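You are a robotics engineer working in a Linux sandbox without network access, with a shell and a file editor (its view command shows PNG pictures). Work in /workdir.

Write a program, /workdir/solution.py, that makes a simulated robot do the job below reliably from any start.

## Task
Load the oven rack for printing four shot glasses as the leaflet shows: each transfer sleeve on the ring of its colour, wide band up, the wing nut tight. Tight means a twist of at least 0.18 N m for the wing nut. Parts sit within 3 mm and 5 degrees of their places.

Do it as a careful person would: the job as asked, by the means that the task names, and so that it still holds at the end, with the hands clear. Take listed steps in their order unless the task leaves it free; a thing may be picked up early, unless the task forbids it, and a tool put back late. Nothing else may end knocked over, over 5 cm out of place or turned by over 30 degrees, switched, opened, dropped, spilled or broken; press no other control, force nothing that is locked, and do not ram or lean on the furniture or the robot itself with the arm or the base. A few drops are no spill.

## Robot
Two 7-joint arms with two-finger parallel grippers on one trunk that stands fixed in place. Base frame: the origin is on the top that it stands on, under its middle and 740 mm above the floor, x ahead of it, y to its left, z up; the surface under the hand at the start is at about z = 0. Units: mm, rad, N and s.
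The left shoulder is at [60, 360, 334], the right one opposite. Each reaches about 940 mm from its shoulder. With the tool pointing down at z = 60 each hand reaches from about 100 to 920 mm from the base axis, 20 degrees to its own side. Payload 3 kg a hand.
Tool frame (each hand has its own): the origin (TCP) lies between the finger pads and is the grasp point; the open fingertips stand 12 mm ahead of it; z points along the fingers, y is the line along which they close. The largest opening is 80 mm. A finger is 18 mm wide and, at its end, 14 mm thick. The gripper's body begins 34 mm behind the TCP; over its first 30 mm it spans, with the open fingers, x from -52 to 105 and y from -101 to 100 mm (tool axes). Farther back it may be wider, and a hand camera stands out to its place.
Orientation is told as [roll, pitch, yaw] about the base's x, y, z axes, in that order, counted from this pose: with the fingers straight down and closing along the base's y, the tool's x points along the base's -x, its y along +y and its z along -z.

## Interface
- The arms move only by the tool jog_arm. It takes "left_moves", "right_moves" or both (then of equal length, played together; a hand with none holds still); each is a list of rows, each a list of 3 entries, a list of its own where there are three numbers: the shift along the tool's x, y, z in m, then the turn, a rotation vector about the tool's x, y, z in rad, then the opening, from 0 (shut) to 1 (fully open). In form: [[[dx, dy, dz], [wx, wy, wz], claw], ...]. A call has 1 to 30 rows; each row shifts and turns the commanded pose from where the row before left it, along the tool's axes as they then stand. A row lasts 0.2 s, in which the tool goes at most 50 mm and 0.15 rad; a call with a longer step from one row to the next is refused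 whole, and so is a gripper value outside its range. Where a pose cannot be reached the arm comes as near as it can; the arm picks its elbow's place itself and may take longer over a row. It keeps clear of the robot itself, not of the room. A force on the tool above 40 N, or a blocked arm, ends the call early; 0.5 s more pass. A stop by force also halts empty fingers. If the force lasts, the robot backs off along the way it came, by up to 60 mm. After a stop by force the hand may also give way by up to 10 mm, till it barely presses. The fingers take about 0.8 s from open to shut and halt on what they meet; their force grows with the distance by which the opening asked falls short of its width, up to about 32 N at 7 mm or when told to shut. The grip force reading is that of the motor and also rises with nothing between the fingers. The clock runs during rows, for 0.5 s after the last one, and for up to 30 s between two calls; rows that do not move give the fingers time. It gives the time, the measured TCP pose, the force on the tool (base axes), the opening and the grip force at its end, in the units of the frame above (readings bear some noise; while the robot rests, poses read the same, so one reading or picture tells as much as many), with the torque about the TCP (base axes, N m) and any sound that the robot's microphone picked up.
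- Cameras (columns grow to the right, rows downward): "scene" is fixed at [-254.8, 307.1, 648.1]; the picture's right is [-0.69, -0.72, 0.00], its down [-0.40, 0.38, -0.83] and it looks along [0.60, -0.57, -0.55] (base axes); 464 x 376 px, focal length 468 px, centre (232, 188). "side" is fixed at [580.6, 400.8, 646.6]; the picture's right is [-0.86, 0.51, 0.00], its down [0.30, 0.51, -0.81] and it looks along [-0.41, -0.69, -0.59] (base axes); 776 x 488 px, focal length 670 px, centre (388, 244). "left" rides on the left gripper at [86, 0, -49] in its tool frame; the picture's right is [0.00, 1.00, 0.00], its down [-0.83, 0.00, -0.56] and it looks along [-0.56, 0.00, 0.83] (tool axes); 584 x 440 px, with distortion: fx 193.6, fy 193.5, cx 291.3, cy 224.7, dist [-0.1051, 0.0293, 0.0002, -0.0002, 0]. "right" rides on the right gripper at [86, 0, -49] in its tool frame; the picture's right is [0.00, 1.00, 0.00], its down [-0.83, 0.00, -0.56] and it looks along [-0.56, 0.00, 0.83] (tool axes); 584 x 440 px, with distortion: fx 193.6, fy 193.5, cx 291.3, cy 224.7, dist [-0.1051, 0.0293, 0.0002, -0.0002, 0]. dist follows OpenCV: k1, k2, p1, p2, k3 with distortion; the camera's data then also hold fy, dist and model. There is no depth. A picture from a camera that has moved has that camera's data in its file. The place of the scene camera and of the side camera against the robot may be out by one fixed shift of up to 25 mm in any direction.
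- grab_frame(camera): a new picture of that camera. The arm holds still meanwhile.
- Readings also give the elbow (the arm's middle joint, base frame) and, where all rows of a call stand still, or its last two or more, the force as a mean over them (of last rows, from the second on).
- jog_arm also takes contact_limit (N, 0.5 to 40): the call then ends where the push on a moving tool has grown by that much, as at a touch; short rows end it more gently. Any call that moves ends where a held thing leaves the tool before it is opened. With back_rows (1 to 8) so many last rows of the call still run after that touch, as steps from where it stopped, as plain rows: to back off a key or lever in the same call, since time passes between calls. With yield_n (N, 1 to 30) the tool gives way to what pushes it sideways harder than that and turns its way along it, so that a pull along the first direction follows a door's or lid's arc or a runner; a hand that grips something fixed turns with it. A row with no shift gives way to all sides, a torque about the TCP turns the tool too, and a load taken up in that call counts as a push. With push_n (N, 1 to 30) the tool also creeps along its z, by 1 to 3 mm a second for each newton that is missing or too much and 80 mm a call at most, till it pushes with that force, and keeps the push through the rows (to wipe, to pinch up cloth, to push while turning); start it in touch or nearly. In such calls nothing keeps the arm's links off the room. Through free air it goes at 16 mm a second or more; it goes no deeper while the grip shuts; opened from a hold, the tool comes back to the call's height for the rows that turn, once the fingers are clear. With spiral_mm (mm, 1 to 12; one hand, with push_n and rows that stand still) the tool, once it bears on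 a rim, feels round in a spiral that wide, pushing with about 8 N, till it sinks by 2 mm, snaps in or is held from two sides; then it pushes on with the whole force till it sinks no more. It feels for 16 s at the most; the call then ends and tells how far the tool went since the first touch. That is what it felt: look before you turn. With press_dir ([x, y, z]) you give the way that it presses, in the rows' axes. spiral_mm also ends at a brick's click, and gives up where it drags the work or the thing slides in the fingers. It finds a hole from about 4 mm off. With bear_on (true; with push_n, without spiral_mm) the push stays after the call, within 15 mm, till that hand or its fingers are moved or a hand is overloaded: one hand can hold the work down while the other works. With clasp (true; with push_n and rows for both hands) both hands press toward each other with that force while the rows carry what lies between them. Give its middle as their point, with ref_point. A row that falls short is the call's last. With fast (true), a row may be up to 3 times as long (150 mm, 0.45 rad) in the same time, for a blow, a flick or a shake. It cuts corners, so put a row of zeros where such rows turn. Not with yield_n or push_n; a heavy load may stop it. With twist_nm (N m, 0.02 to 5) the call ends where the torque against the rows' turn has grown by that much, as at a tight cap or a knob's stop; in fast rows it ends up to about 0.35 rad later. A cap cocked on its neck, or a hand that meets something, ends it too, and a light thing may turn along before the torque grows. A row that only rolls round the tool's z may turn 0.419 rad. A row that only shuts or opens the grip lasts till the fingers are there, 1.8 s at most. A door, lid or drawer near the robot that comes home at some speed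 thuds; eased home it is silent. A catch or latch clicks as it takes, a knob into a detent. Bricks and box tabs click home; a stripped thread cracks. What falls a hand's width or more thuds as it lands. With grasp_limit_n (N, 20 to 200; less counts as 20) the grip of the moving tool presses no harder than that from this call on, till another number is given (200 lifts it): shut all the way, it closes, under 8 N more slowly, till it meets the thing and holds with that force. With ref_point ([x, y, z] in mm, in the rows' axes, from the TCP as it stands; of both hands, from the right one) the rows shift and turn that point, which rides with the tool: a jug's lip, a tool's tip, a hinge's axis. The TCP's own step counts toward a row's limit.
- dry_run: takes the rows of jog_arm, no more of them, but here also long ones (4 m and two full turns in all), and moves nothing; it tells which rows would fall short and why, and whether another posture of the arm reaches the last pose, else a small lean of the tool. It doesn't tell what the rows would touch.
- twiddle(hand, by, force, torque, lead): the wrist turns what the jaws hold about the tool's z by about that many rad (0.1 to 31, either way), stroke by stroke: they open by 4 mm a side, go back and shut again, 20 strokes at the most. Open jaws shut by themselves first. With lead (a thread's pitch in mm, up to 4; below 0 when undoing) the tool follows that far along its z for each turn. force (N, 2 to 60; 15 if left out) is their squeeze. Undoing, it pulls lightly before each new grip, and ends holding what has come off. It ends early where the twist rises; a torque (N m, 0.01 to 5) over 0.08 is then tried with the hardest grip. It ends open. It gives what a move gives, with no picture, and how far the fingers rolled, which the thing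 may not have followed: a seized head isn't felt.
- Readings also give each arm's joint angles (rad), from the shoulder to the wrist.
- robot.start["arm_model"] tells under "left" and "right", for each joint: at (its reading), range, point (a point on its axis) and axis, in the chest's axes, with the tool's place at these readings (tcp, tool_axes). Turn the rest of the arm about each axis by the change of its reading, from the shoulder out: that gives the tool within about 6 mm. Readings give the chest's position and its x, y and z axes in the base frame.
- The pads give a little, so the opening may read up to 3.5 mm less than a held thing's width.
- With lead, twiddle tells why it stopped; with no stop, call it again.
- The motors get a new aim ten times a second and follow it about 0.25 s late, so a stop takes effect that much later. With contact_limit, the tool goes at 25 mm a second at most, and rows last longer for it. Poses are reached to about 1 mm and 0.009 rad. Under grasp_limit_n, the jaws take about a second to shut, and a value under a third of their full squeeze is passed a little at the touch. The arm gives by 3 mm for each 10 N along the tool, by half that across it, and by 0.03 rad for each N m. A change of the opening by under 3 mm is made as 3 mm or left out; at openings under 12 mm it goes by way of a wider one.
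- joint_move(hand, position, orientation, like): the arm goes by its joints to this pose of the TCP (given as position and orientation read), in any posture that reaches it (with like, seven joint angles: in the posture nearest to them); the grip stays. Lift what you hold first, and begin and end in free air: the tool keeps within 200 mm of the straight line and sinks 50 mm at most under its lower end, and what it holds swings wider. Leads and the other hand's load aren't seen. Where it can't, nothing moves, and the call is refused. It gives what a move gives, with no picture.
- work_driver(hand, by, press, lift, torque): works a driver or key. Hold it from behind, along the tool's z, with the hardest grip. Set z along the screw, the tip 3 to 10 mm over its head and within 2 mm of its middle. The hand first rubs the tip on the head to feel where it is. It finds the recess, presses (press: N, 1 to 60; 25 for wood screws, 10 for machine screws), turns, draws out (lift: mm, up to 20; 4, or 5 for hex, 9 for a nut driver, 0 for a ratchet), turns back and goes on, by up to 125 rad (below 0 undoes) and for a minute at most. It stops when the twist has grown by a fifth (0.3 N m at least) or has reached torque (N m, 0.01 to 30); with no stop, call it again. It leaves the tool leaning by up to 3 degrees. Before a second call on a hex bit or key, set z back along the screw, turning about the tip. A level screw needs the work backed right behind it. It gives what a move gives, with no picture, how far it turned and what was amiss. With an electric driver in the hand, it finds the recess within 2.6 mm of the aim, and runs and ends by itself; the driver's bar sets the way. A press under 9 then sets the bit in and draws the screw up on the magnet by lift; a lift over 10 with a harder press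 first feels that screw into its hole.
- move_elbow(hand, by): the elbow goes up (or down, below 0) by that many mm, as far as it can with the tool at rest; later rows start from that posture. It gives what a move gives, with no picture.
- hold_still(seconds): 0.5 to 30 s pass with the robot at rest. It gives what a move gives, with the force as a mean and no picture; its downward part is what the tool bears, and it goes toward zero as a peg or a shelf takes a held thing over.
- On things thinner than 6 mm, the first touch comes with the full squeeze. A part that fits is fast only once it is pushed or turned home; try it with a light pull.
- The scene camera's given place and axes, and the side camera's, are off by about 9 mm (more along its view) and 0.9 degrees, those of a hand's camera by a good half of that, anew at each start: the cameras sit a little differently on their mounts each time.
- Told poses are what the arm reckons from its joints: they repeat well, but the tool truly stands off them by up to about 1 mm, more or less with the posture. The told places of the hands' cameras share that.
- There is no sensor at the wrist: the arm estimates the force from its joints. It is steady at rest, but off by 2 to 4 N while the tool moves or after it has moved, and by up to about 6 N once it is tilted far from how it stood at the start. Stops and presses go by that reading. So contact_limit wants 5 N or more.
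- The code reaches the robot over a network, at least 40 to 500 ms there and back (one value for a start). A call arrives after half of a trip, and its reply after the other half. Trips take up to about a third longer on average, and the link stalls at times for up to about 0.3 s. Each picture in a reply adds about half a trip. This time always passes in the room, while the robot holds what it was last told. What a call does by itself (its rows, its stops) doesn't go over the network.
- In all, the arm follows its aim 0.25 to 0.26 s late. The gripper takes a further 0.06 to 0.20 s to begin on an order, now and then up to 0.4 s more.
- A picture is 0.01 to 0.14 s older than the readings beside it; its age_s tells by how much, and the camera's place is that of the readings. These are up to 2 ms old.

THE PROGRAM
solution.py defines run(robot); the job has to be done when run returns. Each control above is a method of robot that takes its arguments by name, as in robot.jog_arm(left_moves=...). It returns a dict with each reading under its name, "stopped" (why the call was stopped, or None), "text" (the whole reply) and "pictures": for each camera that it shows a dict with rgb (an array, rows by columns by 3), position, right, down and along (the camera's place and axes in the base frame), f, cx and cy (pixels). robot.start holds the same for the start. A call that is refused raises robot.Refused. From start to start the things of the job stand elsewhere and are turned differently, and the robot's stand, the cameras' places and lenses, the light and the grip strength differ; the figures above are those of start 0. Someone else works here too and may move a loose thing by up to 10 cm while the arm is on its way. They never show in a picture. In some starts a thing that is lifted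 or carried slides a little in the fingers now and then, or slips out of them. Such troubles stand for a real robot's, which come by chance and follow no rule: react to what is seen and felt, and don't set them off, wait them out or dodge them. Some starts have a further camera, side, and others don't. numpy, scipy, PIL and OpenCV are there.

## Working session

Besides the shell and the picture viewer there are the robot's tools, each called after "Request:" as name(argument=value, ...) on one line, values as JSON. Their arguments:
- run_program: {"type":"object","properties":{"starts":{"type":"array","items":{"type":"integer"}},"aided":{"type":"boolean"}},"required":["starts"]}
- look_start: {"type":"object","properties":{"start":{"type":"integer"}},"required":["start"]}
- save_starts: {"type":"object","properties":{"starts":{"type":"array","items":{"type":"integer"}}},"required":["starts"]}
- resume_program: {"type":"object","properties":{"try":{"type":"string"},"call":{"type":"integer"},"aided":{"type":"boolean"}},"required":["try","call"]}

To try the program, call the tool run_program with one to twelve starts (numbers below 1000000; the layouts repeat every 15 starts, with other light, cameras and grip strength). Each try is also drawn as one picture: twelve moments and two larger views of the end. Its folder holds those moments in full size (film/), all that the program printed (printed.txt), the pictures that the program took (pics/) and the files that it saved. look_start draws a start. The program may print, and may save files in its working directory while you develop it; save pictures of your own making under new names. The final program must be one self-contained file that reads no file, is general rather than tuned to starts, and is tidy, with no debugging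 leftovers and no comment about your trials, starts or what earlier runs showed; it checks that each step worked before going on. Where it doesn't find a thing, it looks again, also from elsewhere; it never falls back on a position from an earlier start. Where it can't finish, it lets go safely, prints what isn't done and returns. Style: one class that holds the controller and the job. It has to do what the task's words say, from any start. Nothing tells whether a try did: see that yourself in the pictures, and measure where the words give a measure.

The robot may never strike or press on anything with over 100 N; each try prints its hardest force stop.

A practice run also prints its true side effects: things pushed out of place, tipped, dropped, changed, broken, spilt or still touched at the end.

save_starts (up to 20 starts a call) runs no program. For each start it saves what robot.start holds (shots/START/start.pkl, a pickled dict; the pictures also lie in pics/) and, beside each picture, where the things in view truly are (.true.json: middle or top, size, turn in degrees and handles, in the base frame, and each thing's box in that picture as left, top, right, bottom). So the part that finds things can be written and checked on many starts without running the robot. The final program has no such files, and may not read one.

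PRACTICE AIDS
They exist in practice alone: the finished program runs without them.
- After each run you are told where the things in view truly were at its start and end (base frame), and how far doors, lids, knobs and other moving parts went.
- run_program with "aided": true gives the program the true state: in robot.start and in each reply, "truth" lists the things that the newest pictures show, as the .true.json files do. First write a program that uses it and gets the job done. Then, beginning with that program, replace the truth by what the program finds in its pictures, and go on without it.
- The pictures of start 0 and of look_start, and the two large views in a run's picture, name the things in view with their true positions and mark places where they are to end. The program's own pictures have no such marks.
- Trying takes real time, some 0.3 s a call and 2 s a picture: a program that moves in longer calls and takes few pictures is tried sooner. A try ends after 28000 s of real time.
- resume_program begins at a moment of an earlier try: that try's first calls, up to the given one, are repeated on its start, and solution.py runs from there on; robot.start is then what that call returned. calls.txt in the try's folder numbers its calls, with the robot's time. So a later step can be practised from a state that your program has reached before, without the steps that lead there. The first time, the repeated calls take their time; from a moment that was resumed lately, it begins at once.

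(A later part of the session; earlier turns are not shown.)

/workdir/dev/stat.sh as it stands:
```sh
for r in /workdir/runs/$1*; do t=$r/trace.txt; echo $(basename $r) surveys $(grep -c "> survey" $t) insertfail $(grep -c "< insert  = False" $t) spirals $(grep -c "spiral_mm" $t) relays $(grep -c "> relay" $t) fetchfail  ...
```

Request:
run_program(starts=[112,113,114,115,116,117,118,119,120,121,122,123])

```text
start 112: the program ran to its end; ended at 836 s after 628 calls; force stops 0; side effects: none; picture: runs/040_start112/film.png
truly, at the start (base frame, mm): oven rack middle [255.0, -291.0, 59.0], turned -81.0 degrees; white shot glass middle [211.0, -423.0, 40.0], turned -88.0 degrees; sunrise transfer sleeve middle [434.0, -406.0, 37.0], turned -114.0 degrees; silicone wrap middle [104.0, -204.0, 32.0], turned -76.0 degrees; white shot glass middle [290.0, -426.0, 40.0], turned -90.0 degrees; flower transfer sleeve middle [181.0, -501.0, 37.0], turned -49.0 degrees; silicone wrap middle [118.0, -63.0, 32.0], turned -85.0 degrees; white shot glass middle [441.0, -341.0, 40.0], turned -79.0 degrees; mountain transfer sleeve middle [371.0, -494.0, 37.0], turned -80.0 degrees; silicone wrap middle [346.0, -138.0, 32.0], turned -78.0 degrees; white shot glass middle [509.0, -333.0, 40.0], turned -90.0 degrees; wave transfer sleeve middle [265.0, -536.0, 37.0], turned -31.0 degrees; silicone wrap middle [250.0, -89.0, 32.0], turned -108.0 degrees; hold-down cross middle [461.0, -130.0, 8.0], turned -85.0 degrees; wing nut middle [424.0, -261.0, 11.0], turned -49.0 degrees; shipping label middle [412.0, 35.0, 75.0], turned -90.0 degrees
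truly, at the end (base frame, mm): oven rack middle [270.0, -290.0, 59.0], turned -82.0 degrees; white shot glass middle [306.0, -241.0, 48.0], turned -4.0 degrees; sunrise transfer sleeve middle [221.0, -254.0, 45.0], turned -113.0 degrees; silicone wrap middle [306.0, -241.0, 40.0], turned -101.0 degrees; white shot glass middle [319.0, -326.0, 48.0], turned -59.0 degrees; flower transfer sleeve middle [234.0, -338.0, 45.0], turned -100.0 degrees; silicone wrap middle [318.0, -327.0, 40.0], turned -26.0 degrees; white shot glass middle [221.0, -254.0, 48.0], turned -79.0 degrees; mountain transfer sleeve middle [319.0, -326.0, 45.0], turned -160.0 degrees; silicone wrap middle [234.0, -339.0, 40.0], turned 130.0 degrees; white shot glass middle [234.0, -339.0, 48.0], turned 84.0 degrees; wave transfer sleeve middle [306.0, -241.0, 45.0], turned -26.0 degrees; silicone wrap middle [221.0, -253.0, 40.0], turned -58.0 degrees; hold-down cross middle [270.0, -290.0, 96.0], turned 8.0 degrees; wing nut middle [270.0, -290.0, 115.0], turned -37.0 degrees
The rack is loaded and the wing nut is tight.

start 113: the program ran to its end; ended at 788 s after 512 calls; force stops 0; side effects: none; picture: runs/040_start113/film.png
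truly, at the start (base frame, mm): oven rack middle [238.0, -386.0, 59.0], turned -93.0 degrees; white shot glass middle [198.0, -528.0, 40.0], turned -104.0 degrees; sunrise transfer sleeve middle [295.0, -527.0, 37.0], turned -104.0 degrees; silicone wrap middle [226.0, -246.0, 32.0], turned -90.0 degrees; white shot glass middle [395.0, -438.0, 40.0], turned -116.0 degrees; flower transfer sleeve middle [134.0, -516.0, 37.0], turned -87.0 degrees; silicone wrap middle [157.0, -185.0, 32.0], turned -89.0 degrees; white shot glass middle [475.0, -437.0, 40.0], turned -97.0 degrees; mountain transfer sleeve middle [501.0, -580.0, 37.0], turned -60.0 degrees; silicone wrap middle [306.0, -248.0, 32.0], turned -88.0 degrees; white shot glass middle [421.0, -504.0, 40.0], turned -109.0 degrees; wave transfer sleeve middle [330.0, -629.0, 37.0], turned -44.0 degrees; silicone wrap middle [259.0, -149.0, 32.0], turned -111.0 degrees; hold-down cross middle [437.0, -218.0, 8.0], turned -89.0 degrees; wing nut middle [412.0, -336.0, 11.0], turned -12.0 degrees; shipping label middle [412.0, -65.0, 75.0], turned -90.0 degrees
truly, at the end (base frame, mm): oven rack middle [274.0, -371.0, 59.0], turned -93.0 degrees; white shot glass middle [315.0, -416.0, 48.0], turned -129.0 degrees; sunrise transfer sleeve middle [233.0, -325.0, 45.0], turned -56.0 degrees; silicone wrap middle [318.0, -328.0, 40.0], turned -114.0 degrees; white shot glass middle [319.0, -329.0, 48.0], turned -96.0 degrees; flower transfer sleeve middle [229.0, -411.0, 45.0], turned -112.0 degrees; silicone wrap middle [315.0, -415.0, 40.0], turned -125.0 degrees; white shot glass middle [233.0, -326.0, 48.0], turned 162.0 degrees; mountain transfer sleeve middle [316.0, -416.0, 45.0], turned 130.0 degrees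; silicone wrap middle [229.0, -411.0, 40.0], turned -114.0 degrees; white shot glass middle [230.0, -411.0, 48.0], turned 129.0 degrees; wave transfer sleeve middle [318.0, -329.0, 45.0], turned -105.0 degrees; silicone wrap middle [233.0, -326.0, 40.0], turned -180.0 degrees; hold-down cross middle [275.0, -371.0, 96.0], turned -3.0 degrees; wing nut middle [274.0, -371.0, 115.0], turned -44.0 degrees
The rack is loaded and the wing nut is tight.

start 114: the program ran to its end; ended at 826 s after 586 calls; force stops 0; side effects: none; picture: runs/040_start114/film.png
truly, at the start (base frame, mm): oven rack middle [247.0, -384.0, 59.0], turned -92.0 degrees; white shot glass middle [227.0, -507.0, 40.0], turned -86.0 degrees; sunrise transfer sleeve middle [362.0, -554.0, 37.0], turned -94.0 degrees; silicone wrap middle [226.0, -247.0, 32.0], turned -96.0 degrees; white shot glass middle [299.0, -519.0, 40.0], turned -87.0 degrees; flower transfer sleeve middle [182.0, -594.0, 37.0], turned -54.0 degrees; silicone wrap middle [222.0, -173.0, 32.0], turned -90.0 degrees; white shot glass middle [404.0, -435.0, 40.0], turned -102.0 degrees; mountain transfer sleeve middle [407.0, -626.0, 37.0], turned -72.0 degrees; silicone wrap middle [302.0, -238.0, 32.0], turned -92.0 degrees; white shot glass middle [429.0, -518.0, 40.0], turned -113.0 degrees; wave transfer sleeve middle [265.0, -606.0, 37.0], turned -48.0 degrees; silicone wrap middle [311.0, -141.0, 32.0], turned -87.0 degrees; hold-down cross middle [413.0, -201.0, 8.0], turned -87.0 degrees; wing nut middle [377.0, -328.0, 11.0], turned -32.0 degrees; shipping label middle [412.0, -65.0, 75.0], turned -90.0 degrees
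truly, at the end (base frame, mm): oven rack middle [263.0, -369.0, 59.0], turned -90.0 degrees; white shot glass middle [306.0, -412.0, 48.0], turned -8.0 degrees; sunrise transfer sleeve middle [220.0, -325.0, 45.0], turned -178.0 degrees; silicone wrap middle [306.0, -411.0, 40.0], turned -133.0 degrees; white shot glass middle [306.0, -326.0, 48.0], turned -131.0 degrees; flower transfer sleeve middle [220.0, -412.0, 45.0], turned -129.0 degrees; silicone wrap middle [306.0, -326.0, 40.0], turned -149.0 degrees; white shot glass middle [220.0, -412.0, 48.0], turned 145.0 degrees; mountain transfer sleeve middle [306.0, -412.0, 45.0], turned -130.0 degrees; silicone wrap middle [219.0, -412.0, 40.0], turned -120.0 degrees; white shot glass middle [220.0, -325.0, 48.0], turned -135.0 degrees; wave transfer sleeve middle [306.0, -327.0, 45.0], turned -94.0 degrees; silicone wrap middle [220.0, -325.0, 40.0], turned -24.0 degrees; hold-down cross middle [263.0, -369.0, 96.0], turned 0.0 degrees; wing nut middle [263.0, -369.0, 115.0], turned -83.0 degrees
The rack is loaded and the wing nut is tight.

start 115: the program ran to its end; ended at 883 s after 524 calls; force stops 0; side effects: none; picture: runs/040_start115/film.png
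truly, at the start (base frame, mm): oven rack middle [257.0, -394.0, 59.0], turned -92.0 degrees; white shot glass middle [206.0, -523.0, 40.0], turned -79.0 degrees; sunrise transfer sleeve middle [365.0, -625.0, 37.0], turned -85.0 degrees; silicone wrap middle [221.0, -237.0, 32.0], turned -89.0 degrees; white shot glass middle [291.0, -518.0, 40.0], turned -91.0 degrees; flower transfer sleeve middle [149.0, -621.0, 37.0], turned -77.0 degrees; silicone wrap middle [134.0, -159.0, 32.0], turned -119.0 degrees; white shot glass middle [419.0, -455.0, 40.0], turned -86.0 degrees; mountain transfer sleeve middle [454.0, -584.0, 37.0], turned -35.0 degrees; silicone wrap middle [291.0, -247.0, 32.0], turned -89.0 degrees; white shot glass middle [431.0, -514.0, 40.0], turned -92.0 degrees; wave transfer sleeve middle [278.0, -574.0, 37.0], turned -2.0 degrees; silicone wrap middle [306.0, -158.0, 32.0], turned -79.0 degrees; hold-down cross middle [429.0, -227.0, 8.0], turned -93.0 degrees; wing nut middle [468.0, -380.0, 11.0], turned -31.0 degrees; shipping label middle [412.0, -65.0, 75.0], turned -90.0 degrees
truly, at the end (base frame, mm): oven rack middle [282.0, -381.0, 59.0], turned -92.0 degrees; white shot glass middle [322.0, -425.0, 48.0], turned -111.0 degrees; sunrise transfer sleeve middle [241.0, -335.0, 45.0], turned -103.0 degrees; silicone wrap middle [321.0, -424.0, 40.0], turned -91.0 degrees; white shot glass middle [326.0, -339.0, 48.0], turned -154.0 degrees; flower transfer sleeve middle [236.0, -422.0, 45.0], turned 138.0 degrees; silicone wrap middle [325.0, -340.0, 40.0], turned 160.0 degrees; white shot glass middle [237.0, -422.0, 48.0], turned 166.0 degrees; mountain transfer sleeve middle [322.0, -425.0, 45.0], turned -104.0 degrees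; silicone wrap middle [236.0, -423.0, 40.0], turned -141.0 degrees; white shot glass middle [240.0, -336.0, 48.0], turned -20.0 degrees; wave transfer sleeve middle [326.0, -339.0, 45.0], turned -12.0 degrees; silicone wrap middle [240.0, -335.0, 40.0], turned -157.0 degrees; hold-down cross middle [281.0, -380.0, 96.0], turned -2.0 degrees; wing nut middle [282.0, -381.0, 115.0], turned 109.0 degrees
The rack is loaded and the wing nut is tight.

start 116: the program ran to its end; ended at 768 s after 514 calls; force stops 0; side effects: none; picture: runs/040_start116/film.png
truly, at the start (base frame, mm): oven rack middle [293.0, -384.0, 59.0], turned -89.0 degrees; white shot glass middle [130.0, -490.0, 40.0], turned -101.0 degrees; sunrise transfer sleeve middle [366.0, -599.0, 37.0], turned -89.0 degrees; silicone wrap middle [150.0, -267.0, 32.0], turned -106.0 degrees; white shot glass middle [248.0, -513.0, 40.0], turned -80.0 degrees; flower transfer sleeve middle [100.0, -583.0, 37.0], turned -84.0 degrees; silicone wrap middle [234.0, -191.0, 32.0], turned -78.0 degrees; white shot glass middle [341.0, -525.0, 40.0], turned -89.0 degrees; mountain transfer sleeve middle [443.0, -622.0, 37.0], turned -67.0 degrees; silicone wrap middle [305.0, -248.0, 32.0], turned -90.0 degrees; white shot glass middle [430.0, -510.0, 40.0], turned -112.0 degrees; wave transfer sleeve middle [291.0, -603.0, 37.0], turned -37.0 degrees; silicone wrap middle [322.0, -174.0, 32.0], turned -85.0 degrees; hold-down cross middle [424.0, -225.0, 8.0], turned -87.0 degrees; wing nut middle [443.0, -449.0, 11.0], turned -36.0 degrees; leaflet middle [585.0, -441.0, 139.0], turned -90.0 degrees
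truly, at the end (base frame, mm): oven rack middle [294.0, -385.0, 59.0], turned -89.0 degrees; white shot glass middle [337.0, -428.0, 48.0], turned -115.0 degrees; sunrise transfer sleeve middle [250.0, -341.0, 45.0], turned -121.0 degrees; silicone wrap middle [337.0, -426.0, 40.0], turned -120.0 degrees; white shot glass middle [336.0, -341.0, 48.0], turned -87.0 degrees; flower transfer sleeve middle [251.0, -427.0, 45.0], turned -129.0 degrees; silicone wrap middle [336.0, -341.0, 40.0], turned -102.0 degrees; white shot glass middle [252.0, -427.0, 48.0], turned -179.0 degrees; mountain transfer sleeve middle [337.0, -427.0, 45.0], turned 175.0 degrees; silicone wrap middle [251.0, -426.0, 40.0], turned -143.0 degrees; white shot glass middle [250.0, -342.0, 48.0], turned 151.0 degrees; wave transfer sleeve middle [336.0, -341.0, 45.0], turned -28.0 degrees; silicone wrap middle [249.0, -341.0, 40.0], turned -32.0 degrees; hold-down cross middle [294.0, -385.0, 96.0], turned 91.0 degrees; wing nut middle [294.0, -385.0, 115.0], turned 120.0 degrees
The rack is loaded and the wing nut is tight.

start 117: the program ran to its end; ended at 775 s after 520 calls; force stops 0; side effects: none; picture: runs/040_start117/film.png
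truly, at the start (base frame, mm): oven rack middle [259.0, -403.0, 59.0], turned -93.0 degrees; white shot glass middle [229.0, -533.0, 40.0], turned -92.0 degrees; sunrise transfer sleeve middle [364.0, -609.0, 37.0], turned -84.0 degrees; silicone wrap middle [218.0, -250.0, 32.0], turned -88.0 degrees; white shot glass middle [292.0, -534.0, 40.0], turned -89.0 degrees; flower transfer sleeve middle [120.0, -576.0, 37.0], turned -43.0 degrees; silicone wrap middle [134.0, -160.0, 32.0], turned -78.0 degrees; white shot glass middle [443.0, -446.0, 40.0], turned -108.0 degrees; mountain transfer sleeve middle [457.0, -539.0, 37.0], turned -23.0 degrees; silicone wrap middle [321.0, -257.0, 32.0], turned -96.0 degrees; white shot glass middle [367.0, -528.0, 40.0], turned -90.0 degrees; wave transfer sleeve middle [288.0, -595.0, 37.0], turned 6.0 degrees; silicone wrap middle [280.0, -151.0, 32.0], turned -72.0 degrees; hold-down cross middle [429.0, -213.0, 8.0], turned -80.0 degrees; wing nut middle [429.0, -312.0, 11.0], turned -17.0 degrees; shipping label middle [412.0, -65.0, 75.0], turned -90.0 degrees
truly, at the end (base frame, mm): oven rack middle [284.0, -393.0, 59.0], turned -93.0 degrees; white shot glass middle [324.0, -439.0, 48.0], turned -125.0 degrees; sunrise transfer sleeve middle [243.0, -349.0, 45.0], turned -108.0 degrees; silicone wrap middle [323.0, -438.0, 40.0], turned -98.0 degrees; white shot glass middle [329.0, -353.0, 48.0], turned -160.0 degrees; flower transfer sleeve middle [238.0, -434.0, 45.0], turned -106.0 degrees; silicone wrap middle [329.0, -353.0, 40.0], turned -157.0 degrees; white shot glass middle [243.0, -348.0, 48.0], turned -126.0 degrees; mountain transfer sleeve middle [324.0, -438.0, 45.0], turned -103.0 degrees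; silicone wrap middle [237.0, -435.0, 40.0], turned -130.0 degrees; white shot glass middle [238.0, -433.0, 48.0], turned 160.0 degrees; wave transfer sleeve middle [329.0, -353.0, 45.0], turned 16.0 degrees; silicone wrap middle [243.0, -350.0, 40.0], turned -165.0 degrees; hold-down cross middle [284.0, -393.0, 96.0], turned -93.0 degrees; wing nut middle [284.0, -393.0, 115.0], turned -30.0 degrees
The rack is loaded and the wing nut is tight.

start 118: the program ran to its end; ended at 852 s after 570 calls; force stops 0; side effects: none; picture: runs/040_start118/film.png
truly, at the start (base frame, mm): oven rack middle [269.0, -391.0, 59.0], turned -89.0 degrees; white shot glass middle [229.0, -532.0, 40.0], turned -96.0 degrees; sunrise transfer sleeve middle [362.0, -598.0, 37.0], turned -90.0 degrees; silicone wrap middle [219.0, -258.0, 32.0], turned -92.0 degrees; white shot glass middle [290.0, -526.0, 40.0], turned -90.0 degrees; silicone wrap middle [161.0, -162.0, 32.0], turned -93.0 degrees; white shot glass middle [439.0, -470.0, 40.0], turned -85.0 degrees; mountain transfer sleeve middle [443.0, -629.0, 37.0], turned -59.0 degrees; silicone wrap middle [298.0, -252.0, 32.0], turned -96.0 degrees; white shot glass middle [420.0, -526.0, 40.0], turned -92.0 degrees; wave transfer sleeve middle [259.0, -604.0, 37.0], turned -54.0 degrees; silicone wrap middle [293.0, -146.0, 32.0], turned -86.0 degrees; hold-down cross middle [419.0, -216.0, 8.0], turned -94.0 degrees; wing nut middle [427.0, -393.0, 11.0], turned 2.0 degrees; shipping label middle [412.0, -65.0, 75.0], turned -90.0 degrees; label feeder middle [438.0, -65.0, 38.0], turned -90.0 degrees
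truly, at the end (base frame, mm): oven rack middle [282.0, -387.0, 59.0], turned -91.0 degrees; white shot glass middle [324.0, -430.0, 48.0], turned -42.0 degrees; sunrise transfer sleeve middle [240.0, -342.0, 45.0], turned -81.0 degrees; silicone wrap middle [323.0, -430.0, 40.0], turned -89.0 degrees; white shot glass middle [326.0, -345.0, 48.0], turned -106.0 degrees; flower transfer sleeve middle [239.0, -429.0, 45.0], turned -122.0 degrees; silicone wrap middle [325.0, -346.0, 40.0], turned -137.0 degrees; white shot glass middle [239.0, -429.0, 48.0], turned 132.0 degrees; mountain transfer sleeve middle [324.0, -430.0, 45.0], turned 167.0 degrees; silicone wrap middle [238.0, -429.0, 40.0], turned -145.0 degrees; white shot glass middle [239.0, -343.0, 48.0], turned 110.0 degrees; wave transfer sleeve middle [325.0, -345.0, 45.0], turned -39.0 degrees; silicone wrap middle [240.0, -341.0, 40.0], turned 176.0 degrees; hold-down cross middle [282.0, -386.0, 96.0], turned -1.0 degrees; wing nut middle [282.0, -387.0, 115.0], turned -103.0 degrees
The rack is loaded and the wing nut is tight.

start 119: the program ran to its end; ended at 770 s after 529 calls; force stops 0; side effects: none; picture: runs/040_start119/film.png
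truly, at the start (base frame, mm): oven rack middle [255.0, -380.0, 59.0], turned -87.0 degrees; white shot glass middle [161.0, -513.0, 40.0], turned -75.0 degrees; sunrise transfer sleeve middle [366.0, -614.0, 37.0], turned -85.0 degrees; silicone wrap middle [223.0, -245.0, 32.0], turned -91.0 degrees; white shot glass middle [280.0, -516.0, 40.0], turned -86.0 degrees; flower transfer sleeve middle [162.0, -581.0, 37.0], turned -53.0 degrees; silicone wrap middle [200.0, -149.0, 32.0], turned -107.0 degrees; white shot glass middle [358.0, -534.0, 40.0], turned -93.0 degrees; mountain transfer sleeve middle [434.0, -626.0, 37.0], turned -46.0 degrees; silicone wrap middle [305.0, -245.0, 32.0], turned -92.0 degrees; white shot glass middle [446.0, -501.0, 40.0], turned -55.0 degrees; wave transfer sleeve middle [247.0, -594.0, 37.0], turned -63.0 degrees; silicone wrap middle [303.0, -154.0, 32.0], turned -86.0 degrees; hold-down cross middle [419.0, -244.0, 8.0], turned -92.0 degrees; wing nut middle [420.0, -429.0, 11.0], turned -5.0 degrees; shipping label middle [412.0, -65.0, 75.0], turned -90.0 degrees
truly, at the end (base frame, mm): oven rack middle [283.0, -391.0, 59.0], turned -87.0 degrees; white shot glass middle [329.0, -432.0, 48.0], turned -71.0 degrees; sunrise transfer sleeve middle [239.0, -351.0, 45.0], turned -94.0 degrees; silicone wrap middle [328.0, -431.0, 40.0], turned -101.0 degrees; white shot glass middle [324.0, -347.0, 48.0], turned -90.0 degrees; flower transfer sleeve middle [243.0, -437.0, 45.0], turned -116.0 degrees; silicone wrap middle [324.0, -346.0, 40.0], turned -165.0 degrees; white shot glass middle [244.0, -436.0, 48.0], turned -180.0 degrees; mountain transfer sleeve middle [328.0, -432.0, 45.0], turned -97.0 degrees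; silicone wrap middle [242.0, -437.0, 40.0], turned -134.0 degrees; white shot glass middle [238.0, -351.0, 48.0], turned -75.0 degrees; wave transfer sleeve middle [324.0, -346.0, 45.0], turned -97.0 degrees; silicone wrap middle [239.0, -350.0, 40.0], turned 77.0 degrees; hold-down cross middle [284.0, -392.0, 96.0], turned 93.0 degrees; wing nut middle [283.0, -391.0, 115.0], turned -30.0 degrees
The rack is loaded and the wing nut is tight.

start 120: the program ran to its end; ended at 1091 s after 711 calls; force stops 0; side effects: none; picture: runs/040_start120/film.png
truly, at the start (base frame, mm): oven rack middle [234.0, -286.0, 59.0], turned -90.0 degrees; white shot glass middle [179.0, -428.0, 40.0], turned -70.0 degrees; sunrise transfer sleeve middle [370.0, -455.0, 37.0], turned -89.0 degrees; silicone wrap middle [223.0, -147.0, 32.0], turned -76.0 degrees; white shot glass middle [292.0, -414.0, 40.0], turned -76.0 degrees; flower transfer sleeve middle [160.0, -494.0, 37.0], turned -84.0 degrees; silicone wrap middle [106.0, -93.0, 32.0], turned -85.0 degrees; white shot glass middle [446.0, -367.0, 40.0], turned -96.0 degrees; mountain transfer sleeve middle [464.0, -524.0, 37.0], turned -86.0 degrees; silicone wrap middle [299.0, -148.0, 32.0], turned -80.0 degrees; white shot glass middle [371.0, -392.0, 40.0], turned -81.0 degrees; wave transfer sleeve middle [302.0, -522.0, 37.0], turned -15.0 degrees; silicone wrap middle [275.0, -54.0, 32.0], turned -96.0 degrees; hold-down cross middle [456.0, -108.0, 8.0], turned -102.0 degrees; wing nut middle [369.0, -242.0, 11.0], turned -18.0 degrees; shipping label middle [412.0, 35.0, 75.0], turned -90.0 degrees
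truly, at the end (base frame, mm): oven rack middle [255.0, -266.0, 59.0], turned -88.0 degrees; white shot glass middle [299.0, -308.0, 48.0], turned -76.0 degrees; sunrise transfer sleeve middle [210.0, -224.0, 45.0], turned -16.0 degrees; silicone wrap middle [295.0, -221.0, 40.0], turned -86.0 degrees; white shot glass middle [296.0, -222.0, 48.0], turned -7.0 degrees; flower transfer sleeve middle [213.0, -311.0, 45.0], turned -120.0 degrees; silicone wrap middle [299.0, -307.0, 40.0], turned -13.0 degrees; white shot glass middle [213.0, -310.0, 48.0], turned 131.0 degrees; mountain transfer sleeve middle [299.0, -307.0, 45.0], turned -148.0 degrees; silicone wrap middle [210.0, -225.0, 40.0], turned -112.0 degrees; white shot glass middle [210.0, -225.0, 48.0], turned -71.0 degrees; wave transfer sleeve middle [296.0, -221.0, 45.0], turned -42.0 degrees; silicone wrap middle [214.0, -311.0, 40.0], turned -87.0 degrees; hold-down cross middle [254.0, -266.0, 96.0], turned 2.0 degrees; wing nut middle [255.0, -266.0, 115.0], turned -83.0 degrees
The rack is loaded and the wing nut is tight.

start 121: the program ran to its end; ended at 735 s after 550 calls; force stops 0; side effects: none; picture: runs/040_start121/film.png
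truly, at the start (base frame, mm): oven rack middle [291.0, -398.0, 59.0], turned -94.0 degrees; sunrise transfer sleeve middle [362.0, -618.0, 37.0], turned -89.0 degrees; silicone wrap middle [179.0, -243.0, 32.0], turned -71.0 degrees; white shot glass middle [236.0, -532.0, 40.0], turned -91.0 degrees; flower transfer sleeve middle [109.0, -588.0, 37.0], turned -101.0 degrees; silicone wrap middle [209.0, -144.0, 32.0], turned -96.0 degrees; white shot glass middle [436.0, -427.0, 40.0], turned -63.0 degrees; mountain transfer sleeve middle [437.0, -595.0, 37.0], turned -39.0 degrees; silicone wrap middle [299.0, -257.0, 32.0], turned -101.0 degrees; white shot glass middle [454.0, -502.0, 40.0], turned -60.0 degrees; wave transfer sleeve middle [303.0, -536.0, 37.0], turned -28.0 degrees; silicone wrap middle [289.0, -176.0, 32.0], turned -61.0 degrees; hold-down cross middle [426.0, -220.0, 8.0], turned -96.0 degrees; wing nut middle [439.0, -345.0, 11.0], turned 4.0 degrees; shipping label middle [412.0, -65.0, 75.0], turned -90.0 degrees; label feeder middle [438.0, -65.0, 38.0], turned -90.0 degrees
truly, at the end (base frame, mm): oven rack middle [277.0, -387.0, 59.0], turned -96.0 degrees; white shot glass middle [316.0, -434.0, 48.0], turned -107.0 degrees; sunrise transfer sleeve middle [239.0, -339.0, 45.0], turned -110.0 degrees; silicone wrap middle [315.0, -434.0, 40.0], turned -87.0 degrees; white shot glass middle [325.0, -349.0, 48.0], turned -97.0 degrees; flower transfer sleeve middle [229.0, -424.0, 45.0], turned -159.0 degrees; silicone wrap middle [229.0, -424.0, 40.0], turned -117.0 degrees; white shot glass middle [229.0, -424.0, 48.0], turned 162.0 degrees; mountain transfer sleeve middle [315.0, -434.0, 45.0], turned -143.0 degrees; silicone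 wrap middle [324.0, -349.0, 40.0], turned -130.0 degrees; white shot glass middle [239.0, -340.0, 48.0], turned 128.0 degrees; wave transfer sleeve middle [324.0, -348.0, 45.0], turned -19.0 degrees; silicone wrap middle [239.0, -338.0, 40.0], turned -135.0 degrees; hold-down cross middle [277.0, -386.0, 96.0], turned -5.0 degrees; wing nut middle [277.0, -387.0, 115.0], turned 105.0 degrees
The rack is loaded and the wing nut is tight.

start 122: the program ran to its end; ended at 744 s after 581 calls; force stops 0; side effects: none; picture: runs/040_start122/film.png
truly, at the start (base frame, mm): oven rack middle [239.0, -287.0, 59.0], turned -90.0 degrees; white shot glass middle [177.0, -419.0, 40.0], turned -105.0 degrees; sunrise transfer sleeve middle [303.0, -422.0, 37.0], turned -103.0 degrees; silicone wrap middle [237.0, -137.0, 32.0], turned -86.0 degrees; white shot glass middle [381.0, -329.0, 40.0], turned -99.0 degrees; flower transfer sleeve middle [218.0, -494.0, 37.0], turned -66.0 degrees; silicone wrap middle [101.0, -93.0, 32.0], turned -77.0 degrees; white shot glass middle [460.0, -367.0, 40.0], turned -110.0 degrees; mountain transfer sleeve middle [429.0, -486.0, 37.0], turned -58.0 degrees; silicone wrap middle [314.0, -138.0, 32.0], turned -77.0 degrees; white shot glass middle [371.0, -405.0, 40.0], turned -124.0 degrees; wave transfer sleeve middle [315.0, -494.0, 37.0], turned -20.0 degrees; silicone wrap middle [235.0, -46.0, 32.0], turned -90.0 degrees; hold-down cross middle [431.0, -116.0, 8.0], turned -93.0 degrees; wing nut middle [445.0, -304.0, 11.0], turned -2.0 degrees; shipping label middle [412.0, 35.0, 75.0], turned -90.0 degrees
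truly, at the end (base frame, mm): oven rack middle [272.0, -267.0, 59.0], turned -83.0 degrees; white shot glass middle [309.0, -219.0, 48.0], turned -4.0 degrees; sunrise transfer sleeve middle [224.0, -230.0, 45.0], turned -73.0 degrees; silicone wrap middle [321.0, -303.0, 40.0], turned -125.0 degrees; white shot glass middle [223.0, -230.0, 48.0], turned 6.0 degrees; flower transfer sleeve middle [234.0, -314.0, 45.0], turned -133.0 degrees; silicone wrap middle [308.0, -218.0, 40.0], turned 23.0 degrees; white shot glass middle [235.0, -315.0, 48.0], turned 100.0 degrees; mountain transfer sleeve middle [320.0, -304.0, 45.0], turned -105.0 degrees; silicone wrap middle [224.0, -229.0, 40.0], turned -42.0 degrees; white shot glass middle [320.0, -305.0, 48.0], turned -146.0 degrees; wave transfer sleeve middle [309.0, -218.0, 45.0], turned -20.0 degrees; silicone wrap middle [234.0, -314.0, 40.0], turned -142.0 degrees; hold-down cross middle [272.0, -267.0, 96.0], turned 8.0 degrees; wing nut middle [272.0, -267.0, 115.0], turned -173.0 degrees
The rack is loaded and the wing nut is tight.

start 123: the program ran to its end; ended at 867 s after 512 calls; force stops 0; side effects: none; picture: runs/040_start123/film.png
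truly, at the start (base frame, mm): oven rack middle [261.0, -397.0, 59.0], turned -90.0 degrees; sunrise transfer sleeve middle [359.0, -591.0, 37.0], turned -79.0 degrees; silicone wrap middle [229.0, -237.0, 32.0], turned -90.0 degrees; white shot glass middle [383.0, -430.0, 40.0], turned -91.0 degrees; flower transfer sleeve middle [209.0, -601.0, 37.0], turned -93.0 degrees; silicone wrap middle [117.0, -171.0, 32.0], turned -60.0 degrees; white shot glass middle [466.0, -409.0, 40.0], turned -71.0 degrees; mountain transfer sleeve middle [452.0, -551.0, 37.0], turned -60.0 degrees; silicone wrap middle [317.0, -263.0, 32.0], turned -82.0 degrees; white shot glass middle [450.0, -477.0, 40.0], turned -73.0 degrees; wave transfer sleeve middle [277.0, -615.0, 37.0], turned -49.0 degrees; silicone wrap middle [287.0, -151.0, 32.0], turned -73.0 degrees; hold-down cross middle [435.0, -229.0, 8.0], turned -83.0 degrees; wing nut middle [451.0, -331.0, 11.0], turned -10.0 degrees; shipping label middle [412.0, -65.0, 75.0], turned -90.0 degrees; label feeder middle [438.0, -65.0, 38.0], turned -90.0 degrees
truly, at the end (base frame, mm): oven rack middle [274.0, -382.0, 59.0], turned -90.0 degrees; white shot glass middle [317.0, -425.0, 48.0], turned -127.0 degrees; sunrise transfer sleeve middle [231.0, -339.0, 45.0], turned -78.0 degrees; silicone wrap middle [317.0, -340.0, 40.0], turned -152.0 degrees; white shot glass middle [317.0, -339.0, 48.0], turned -61.0 degrees; flower transfer sleeve middle [231.0, -426.0, 45.0], turned -176.0 degrees; silicone wrap middle [316.0, -426.0, 40.0], turned -140.0 degrees; white shot glass middle [231.0, -340.0, 48.0], turned -140.0 degrees; mountain transfer sleeve middle [316.0, -425.0, 45.0], turned 134.0 degrees; silicone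 wrap middle [230.0, -426.0, 40.0], turned -127.0 degrees; white shot glass middle [231.0, -425.0, 48.0], turned 130.0 degrees; wave transfer sleeve middle [316.0, -339.0, 45.0], turned -78.0 degrees; silicone wrap middle [232.0, -339.0, 40.0], turned 121.0 degrees; hold-down cross middle [273.0, -382.0, 96.0], turned -1.0 degrees; wing nut middle [274.0, -382.0, 115.0], turned 148.0 degrees
The rack is loaded and the wing nut is tight.
```

```bash
cd /workdir; bash dev/stat.sh 040; ls runs/040_start120
```

```text
040_start112 surveys 3 insertfail 0 spirals 0 relays 0 fetchfail 2 delivfail 0 stands 1 left 0 leant 1 blocked 1 fallen 0 tracebacks 0
040_start113 surveys 1 insertfail 0 spirals 0 relays 0 fetchfail 0 delivfail 0 stands 0 left 0 leant 0 blocked 0 fallen 0 tracebacks 0
040_start114 surveys 2 insertfail 0 spirals 0 relays 1 fetchfail 1 delivfail 0 stands 1 left 1 leant 0 blocked 0 fallen 1 tracebacks 0
040_start115 surveys 1 insertfail 0 spirals 0 relays 0 fetchfail 0 delivfail 0 stands 0 left 0 leant 0 blocked 0 fallen 0 tracebacks 0
040_start116 surveys 1 insertfail 0 spirals 0 relays 0 fetchfail 0 delivfail 0 stands 0 left 0 leant 0 blocked 0 fallen 0 tracebacks 0
040_start117 surveys 1 insertfail 0 spirals 0 relays 0 fetchfail 0 delivfail 0 stands 1 left 0 leant 0 blocked 0 fallen 0 tracebacks 0
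040_start118 surveys 2 insertfail 0 spirals 0 relays 1 fetchfail 1 delivfail 0 stands 0 left 1 leant 0 blocked 0 fallen 0 tracebacks 0
040_start119 surveys 1 insertfail 0 spirals 0 relays 0 fetchfail 0 delivfail 0 stands 0 left 0 leant 0 blocked 0 fallen 0 tracebacks 0
040_start120 surveys 2 insertfail 0 spirals 0 relays 4 fetchfail 0 delivfail 1 stands 5 left 1 leant 0 blocked 0 fallen 1 tracebacks 0
040_start121 surveys 2 insertfail 0 spirals 0 relays 0 fetchfail 0 delivfail 0 stands 0 left 0 leant 0 blocked 0 fallen 0 tracebacks 0
040_start122 surveys 2 insertfail 0 spirals 0 relays 0 fetchfail 1 delivfail 0 stands 0 left 0 leant 0 blocked 0 fallen 0 tracebacks 0
040_start123 surveys 1 insertfail 0 spirals 0 relays 0 fetchfail 0 delivfail 0 stands 0 left 0 leant 0 blocked 0 fallen 0 tracebacks 0
calls.txt
film
film.png
log.pkl
pics
printed.txt
solution.py
state.pkl
trace.txt
```

View /workdir/runs/040_start120/film.png

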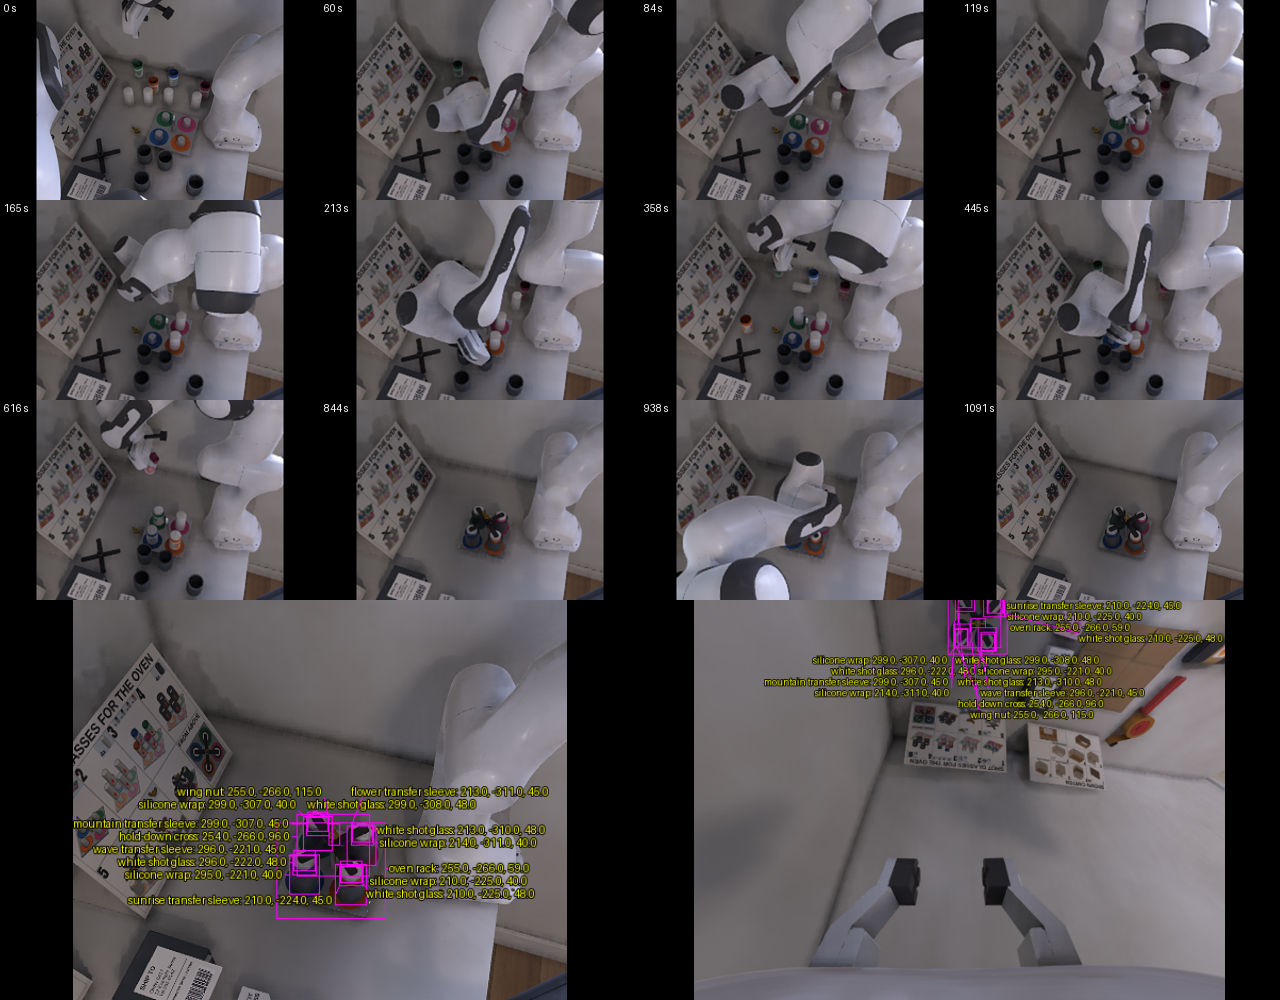

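```bash
cd /workdir; grep -n -B14 -A14 "was blocked" runs/040_start112/trace.txt | cut -c1-260
```

```text
422-  < find_wall [10] = -590.50
423-  < map_clutter [7] = arr(335, 4) (38s)
424- < survey  = None (69s)
425-  > plan_next sleeve
426-   < plan_transfer <sleeve:pink [ 180.86 -502.12    0.  ] y-0 q0.90> <sleeve [ 234.87 -339.65    8.17] y9 @pink> = {sort={height=74.00 radius=20.50 hold=66.00 opening=56.00 width=41.00 entry=88.00 seat=8.00 aside=0.00 squeeze=39.50 release=8.00 fold=48 sof
427-   < plan_transfer <sleeve:green [ 442.84 -500.69    0.  ] y0 q0.87> <sleeve [ 319.88 -326.61    8.17] y9 @green> = {sort={height=74.00 radius=20.50 hold=66.00 opening=56.00 width=41.00 entry=88.00 seat=8.00 aside=0.00 squeeze=39.50 release=8.00 fold=48 so
428-  < plan_next  = [<sleeve:green [ 442.84 -500.69    0.  ] y0 q0.87> <sleeve [ 319.88 -326.61    8.17] y9 @green> {sort={height=74.00 radius=20.50 hold=66.00 opening=56.00 width=41.00 entry=88.00 seat=8.00 aside=0.00 squeeze=39.50 release=8.00 fold=48 soft=
429-  > transfer <sleeve:green [ 442.84 -500.69    0.  ] y0 q0.87> <sleeve [ 319.88 -326.61    8.17] y9 @green> {sort={height=74.00 radius=20.50 hold=66.00 opening=56.00 width=41.00 entry=88.00 seat=8.00 aside=0.00 squeeze=39.50 release=8.00 fold=48 soft=True}
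430-   > fetch <sleeve:green [ 442.84 -500.69    0.  ] y0 q0.87> {sort={height=74.00 radius=20.50 hold=66.00 opening=56.00 width=41.00 entry=88.00 seat=8.00 aside=0.00 squeeze=39.50 release=8.00 fold=48 soft=True} pitch=0.59 side=0 rank=0 pick={yaw=1.31 pitch=
431-      #215 joint r t279 [454.2, -459.2, 174.7] [0, 34, 75] F [2.2, -0.1, -1.4] Tz -0.12 w 56.3 0.0 q [-1.4, -0.2, 1.3, 2.6, -0.6, 0.8, -0.9]   
432-      #216 jog_a r t280 [454.1, -459.1, 174.7] [0, 34, 75] F [2.0, 0.1, -1.4] Tz -0.1 w 56.3 0.1   
433-      #217 pic [68]
434-     < refit <sleeve:green [ 442.84 -500.69    0.  ] y0 q0.87> [view] [6 4 2.50 1.50] = <sleeve:green [ 441.31 -499.09    0.  ] y0 q0.63>
435-    < sight <sleeve:green [ 441.31 -499.09    0.  ] y0 q0.87> = True
436:      #218 jog_a r t283 [443.1, -492.1, 107.4] [0, 34, 75] F [0.8, 0.5, -1.6] Tz -0.17 w 56.3 0.1  STOP stopped in row 5 (right hand): the arm was blocked (forearm on something outside); the commanded pose is now the measured one {'the right forearm leant 
437-      #219 jog_a r t284 [443.0, -492.3, 107.5] [0, 34, 75] F [1.1, 0.3, -1.6] Tz -0.19 w 56.3 0.0   {'hardest press of base, trunk or arm so far': '44 N'}
438-      #220 jog_a r t284 [443.1, -492.5, 107.6] [0, 34, 75] F [1.0, 0.2, -1.8] Tz -0.07 w 56.3 0.0   {'hardest press of base, trunk or arm so far': '44 N'}
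439-      #221 jog_a r t286 [453.7, -458.7, 174.7] [0, 34, 75] F [0.6, 0.4, -2.5] Tz -0.04 w 56.3 0.2   {'hardest press of base, trunk or arm so far': '44 N'}
440-   < fetch  = False (8s)
441-      #222 jog_a r t286 [453.8, -458.8, 174.9] [0, 34, 75] F [0.6, 0.5, -2.5] Tz -0.1 w 56.3 0.2   {'hardest press of base, trunk or arm so far': '44 N'}
442-  < transfer  = False (8s)
443- < load_next sleeve = False (10s)
444- > survey sleeve
445-      #223 joint r t289 [393.5, -378.2, 445.0] [-12, -9, 19] F [2.7, 0.0, -0.2] Tz -0.19 w 56.3 0.0 q [-0.7, -1.0, 0.5, 2.6, 0.4, 1.3, -0.8]   {'hardest press of base, trunk or arm so far': '44 N'}
446-      #224 joint r t290 [403.0, -441.9, 407.9] [0, 5, 0] F [0.1, 0.2, -0.8] Tz -0.06 w 56.3 0.0 q [-0.9, -0.7, 0.6, 2.4, 0.3, 1.5, -0.6]   {'hardest press of base, trunk or arm so far': '44 N'}
447-      #225 pic [69]
448-      #226 joint r t291 [339.9, -352.5, 404.6] [0, 8, 0] F [1.0, -0.7, 0.0] Tz -0.1 w 56.3 0.1 q [-0.6, -0.9, 0.5, 2.6, 0.3, 1.6, -0.4]   {'hardest press of base, trunk or arm so far': '44 N'}
449-      #227 pic [70]
450-      #228 joint r t293 [402.3, -262.4, 408.1] [0, 5, 0] F [1.9, 0.3, -1.0] Tz -0.15 w 56.3 0.0 q [-0.5, -0.7, 0.6, 2.4, 0.4, 1.5, -0.1]   {'hardest press of base, trunk or arm so far': '44 N'}
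```

```bash
cd /workdir; cat tmp/t45.py | head -40; for s in 112 113 114 115 116 117 118 119 120 121 122 123; do echo $s $(grep -c "> fetch" runs/040_start$s/trace.txt) $(grep "< run_down\|< spot_nut" runs/040_start$s/trace.txt | sed 's/.*= //' | tr '\n' ' '); done
```

```text
import glob,re,sys
import numpy as np
free=[];
for d in sorted(glob.glob('/workdir/runs/03[1-5]_start*')):
    T=open(d+'/trace.txt').read()
    if '> tighten' not in T: continue
    T=T[T.index('> tighten'):]
    rows=[]
    for l in T.split('\n'):
        m=re.search(r'#(\d+) jog_a l t\d+ \[.*?\] \[.*?, .*?, (-?\d+)\] F \[.*?\] Tz (\S+) w (\S+) (\S+)(.*)',l)
        if m: rows.append((int(m[2]),float(m[3]),float(m[4]),'twist' in m[6],'STOP' in m[6]))
    S=[]
    for i,r in enumerate(rows):
        if r[3]:
            j=i+1 if r[4] else i
            made=(rows[i-1][0]-r[0])%360; extra=(r[0]-rows[j][0])%360
            S.append((made,r[4],extra,rows[j][1]-rows[j+1][1],rows[j][1]-rows[i-1][1]))
    h=re.findall(r'spot_nut.*?\[\s*\S+\s+\S+\s+(\S+)\s*\] y(-?\d+)',T)
    tr=re.findall(r'TRUTH wing nut \[.*?, .*?, (\S+)\] yaw (\S+)',T)
    free+=[s[3] for s in S[:-3]]
    print(d[14:],h,tr[-1:],'tot %.1f'%(sum(s[0]+s[2] for s in S)/360),' '.join('%d%s%+d(%.2f)'%(s[0],'S' if s[1] else '',s[2],s[3]) for s in S[-3:]))
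free=np.array(free); print(len(free),free.mean(),free.std(),np.sort(free)[-12:])
112 17 <nut [ 271.19 -289.87 110.32] y11 @rod> True (191s) <nut [ 271.19 -289.87 104.82] y143 @rod>
113 14 <nut [ 274.78 -370.61 112.19] y17 @rod> True (203s) <nut [ 274.78 -370.61 104.19] y138 @rod>
114 16 <nut [ 262.98 -368.68 113.91] y152 @rod> True (165s) <nut [ 262.98 -368.68 105.41] y95 @rod>
115 14 <nut [ 281.81 -380.71 113.26] y158 @rod> True (178s) <nut [ 281.81 -380.71 105.26] y109 @rod>
116 14 <nut [ 294.58 -385.63 109.94] y166 @rod> True (191s) <nut [ 294.58 -385.63 103.44] y120 @rod>
117 15 <nut [ 284.52 -392.77 111.05] y26 @rod> True (144s) <nut [ 284.52 -392.77 103.55] y149 @rod>
118 15 <nut [ 281.91 -386.66 111.66] y126 @rod> True (164s) <nut [ 281.91 -386.66 104.16] y77 @rod>
119 14 <nut [ 282.7 -391.88 112.55] y23 @rod> True (148s) <nut [ 282.7 -391.88 104.05] y152 @rod>
120 20 <nut [ 255.09 -267.47 112.08] y155 @rod> True (207s) <nut [ 255.09 -267.47 104.08] y97 @rod>
121 14 <nut [ 277.27 -387.19 110.82] y178 @rod> True (160s) <nut [ 277.27 -387.19 103.32] y103 @rod>
122 15 <nut [ 271.79 -267.87 111.81] y60 @rod> True (184s) <nut [ 271.79 -267.87 103.81] y3 @rod>
123 14 <nut [ 274.95 -382.91 111.24] y14 @rod> True (183s) <nut [ 274.95 -382.91 103.74] y149 @rod>
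```

```bash
cd /workdir; sed -n 436p runs/040_start112/trace.txt | cut -c100-900; grep -n "#21[5-8]" -A0 runs/040_start112/calls.txt | cut -c1-200; grep -h "leant on" runs/0[2-4]*/trace.txt | sed 's/.*STOP//' | cut -c1-260 | sort | uniq -c; grep -l "leant on" runs/0[2-4]*/trace.txt; grep -h "< find_wall" runs/040_start112/trace.txt; ls runs/040_start112/pics | sed -n 66,72p
```

```text
STOP stopped in row 5 (right hand): the arm was blocked (forearm on something outside); the commanded pose is now the measured one {'the right forearm leant on something, up to 65 N': '', 'hardest press of base, trunk or arm so far': '44 N'}
      1       #229 jog_a r t274 [164.6, -493.4, 75.5] [-2, 76, 13] F [-2.1, -2.4, -1.4] Tz -0.2 w 55.6 0.0   {'the right forearm leant on something, up to 11 N': '', 'hardest press of base, trunk or arm so far': '43 N'}
      1       #230 jog_a r t275 [164.6, -494.2, 92.1] [0, 76, 15] F [-1.5, -1.0, -2.2] Tz -0.2 w 55.6 0.1   {'the right forearm leant on something, up to 5 N': '', 'hardest press of base, trunk or arm so far': '43 N'}
      1       #231 joint r t396 [481.3, -410.4, 208.6] [3, 28, 0] F [0.5, 3.5, -0.5] Tz 0.15 w 53.4 0.1 q [-1.3, 0.3, 1.3, 2.2, -0.3, 1.3, 0.1]   {'the right wrist leant on something, up to 21 N': '', 'hardest press of base, trunk or arm so far': '48 N'}
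      1       #259 joint r t360 [438.0, -552.9, 153.4] [8, 24, -162] F [1.4, 1.2, 0.9] Tz -0.01 w 40.9 5.8 q [-1.8, -0.4, 1.5, 2.7, 1.6, 0.5, 1.1]   {'the right wrist leant on something, up to 15 N': ''}
      1       #351 jog_a r t631 [349.6, -581.9, 135.7] [0, 7, 129] F [-0.2, 0.1, 0.7] Tz -0.07 w 63.5 0.0   {'the right forearm leant on something, up to 9 N': '', 'hardest press of base, trunk or arm so far': '109 N'}
      1       #369 jog_a r t594 [212.5, -540.5, 24.4] [0, -22, 13] F [-1.4, -0.1, 1.2] Tz 0.14 w 55.7 0.0 {'contact_limit': 7}  {'the right forearm leant on something, up to 5 N': ''}
      1       #370 jog_a r t595 [212.5, -540.7, 24.6] [0, -22, 13] F [-1.7, 0.5, 0.7] Tz 0.14 w 40.8 2.5   {'the right forearm leant on something, up to 7 N': ''}
      1  stopped (right hand): the arm was blocked (hand on something outside); the commanded pose is now the measured one {'the right wrist leant on something, up to 124 N': '', 'hardest press of base, trunk or arm so far': '124 N'}
      1  stopped (right hand): the arm was blocked (hand on something outside); the commanded pose is now the measured one {'the right wrist leant on something, up to 73 N': ''}
      1  stopped (right hand): the arm was blocked; the commanded pose is now the measured one {'the right wrist leant on something, up to 23 N': ''}
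      1  stopped (right hand): the arm was blocked; the commanded pose is now the measured one {'the right wrist leant on something, up to 40 N': ''}
      1  stopped (right hand): the force on the tool passed its limit at 40 N (the readings are from after the stop); the commanded pose is now the measured on {'the right wrist leant on something, up to 173 N': '', 'hardest press of base, trunk or arm so far': '84 N'
      1  stopped (right hand): the force on the tool passed its limit at 40 N (the readings are from after the stop); the commanded pose is now the measured on {'the right wrist leant on something, up to 92 N': '', 'hardest press of base, trunk or arm so far': '48 N'}
      1  stopped (right hand): the force on the tool passed its limit at 42 N (the readings are from after the stop); the commanded pose is now the measured on {'the right forearm leant on something, up to 24 N': '', 'hardest press of base, trunk or arm so far': '37 N
      1  stopped in row 2 (right hand): the arm was blocked (forearm on something outside); the commanded pose is now the measured one {'the right forearm leant on something, up to 43 N': '', 'hardest press of base, trunk or arm so far': '43 N'}
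      1  stopped in row 2 (right hand): the arm was blocked; the commanded pose is now the measured one {'the right forearm leant on something, up to 25 N': '', 'hardest press of base, trunk or arm so far': '109 N'}
      1  stopped in row 3 (right hand): the arm was blocked (forearm on something outside); the commanded pose is now the measured one {'the right forearm leant on something, up to 46 N': '', 'hardest press of base, trunk or arm so far': '37 N'}
      1  stopped in row 5 (right hand): the arm was blocked (forearm on something outside); the commanded pose is now the measured one {'the right forearm leant on something, up to 65 N': '', 'hardest press of base, trunk or arm so far': '44 N'}
      1  stopped in row 6 (right hand): the arm was blocked (forearm on something outside); the commanded pose is now the measured one {'the right forearm leant on something, up to 151 N': '', 'hardest press of base, trunk or arm so far': '109 N'}
      1  stopped in row 7 (right hand): the arm was blocked (forearm on something outside); the commanded pose is now the measured one {'the right forearm leant on something, up to 49 N': '', 'hardest press of base, trunk or arm so far': '37 N'}
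runs/027_start19/trace.txt
runs/029_start22/trace.txt
runs/031_start12/trace.txt
runs/031_start14/trace.txt
runs/031_start2/trace.txt
runs/031_start9/trace.txt
runs/032_start45/trace.txt
runs/033_start49/trace.txt
runs/040_start112/trace.txt
 < find_wall [10] = -590.50 (4s)
  < find_wall [10] = -590.50
  < find_wall [10] = -590.50
111_right.png
118_right.json
118_right.png
122_right.json
122_right.png
125_right.json
125_right.png
```

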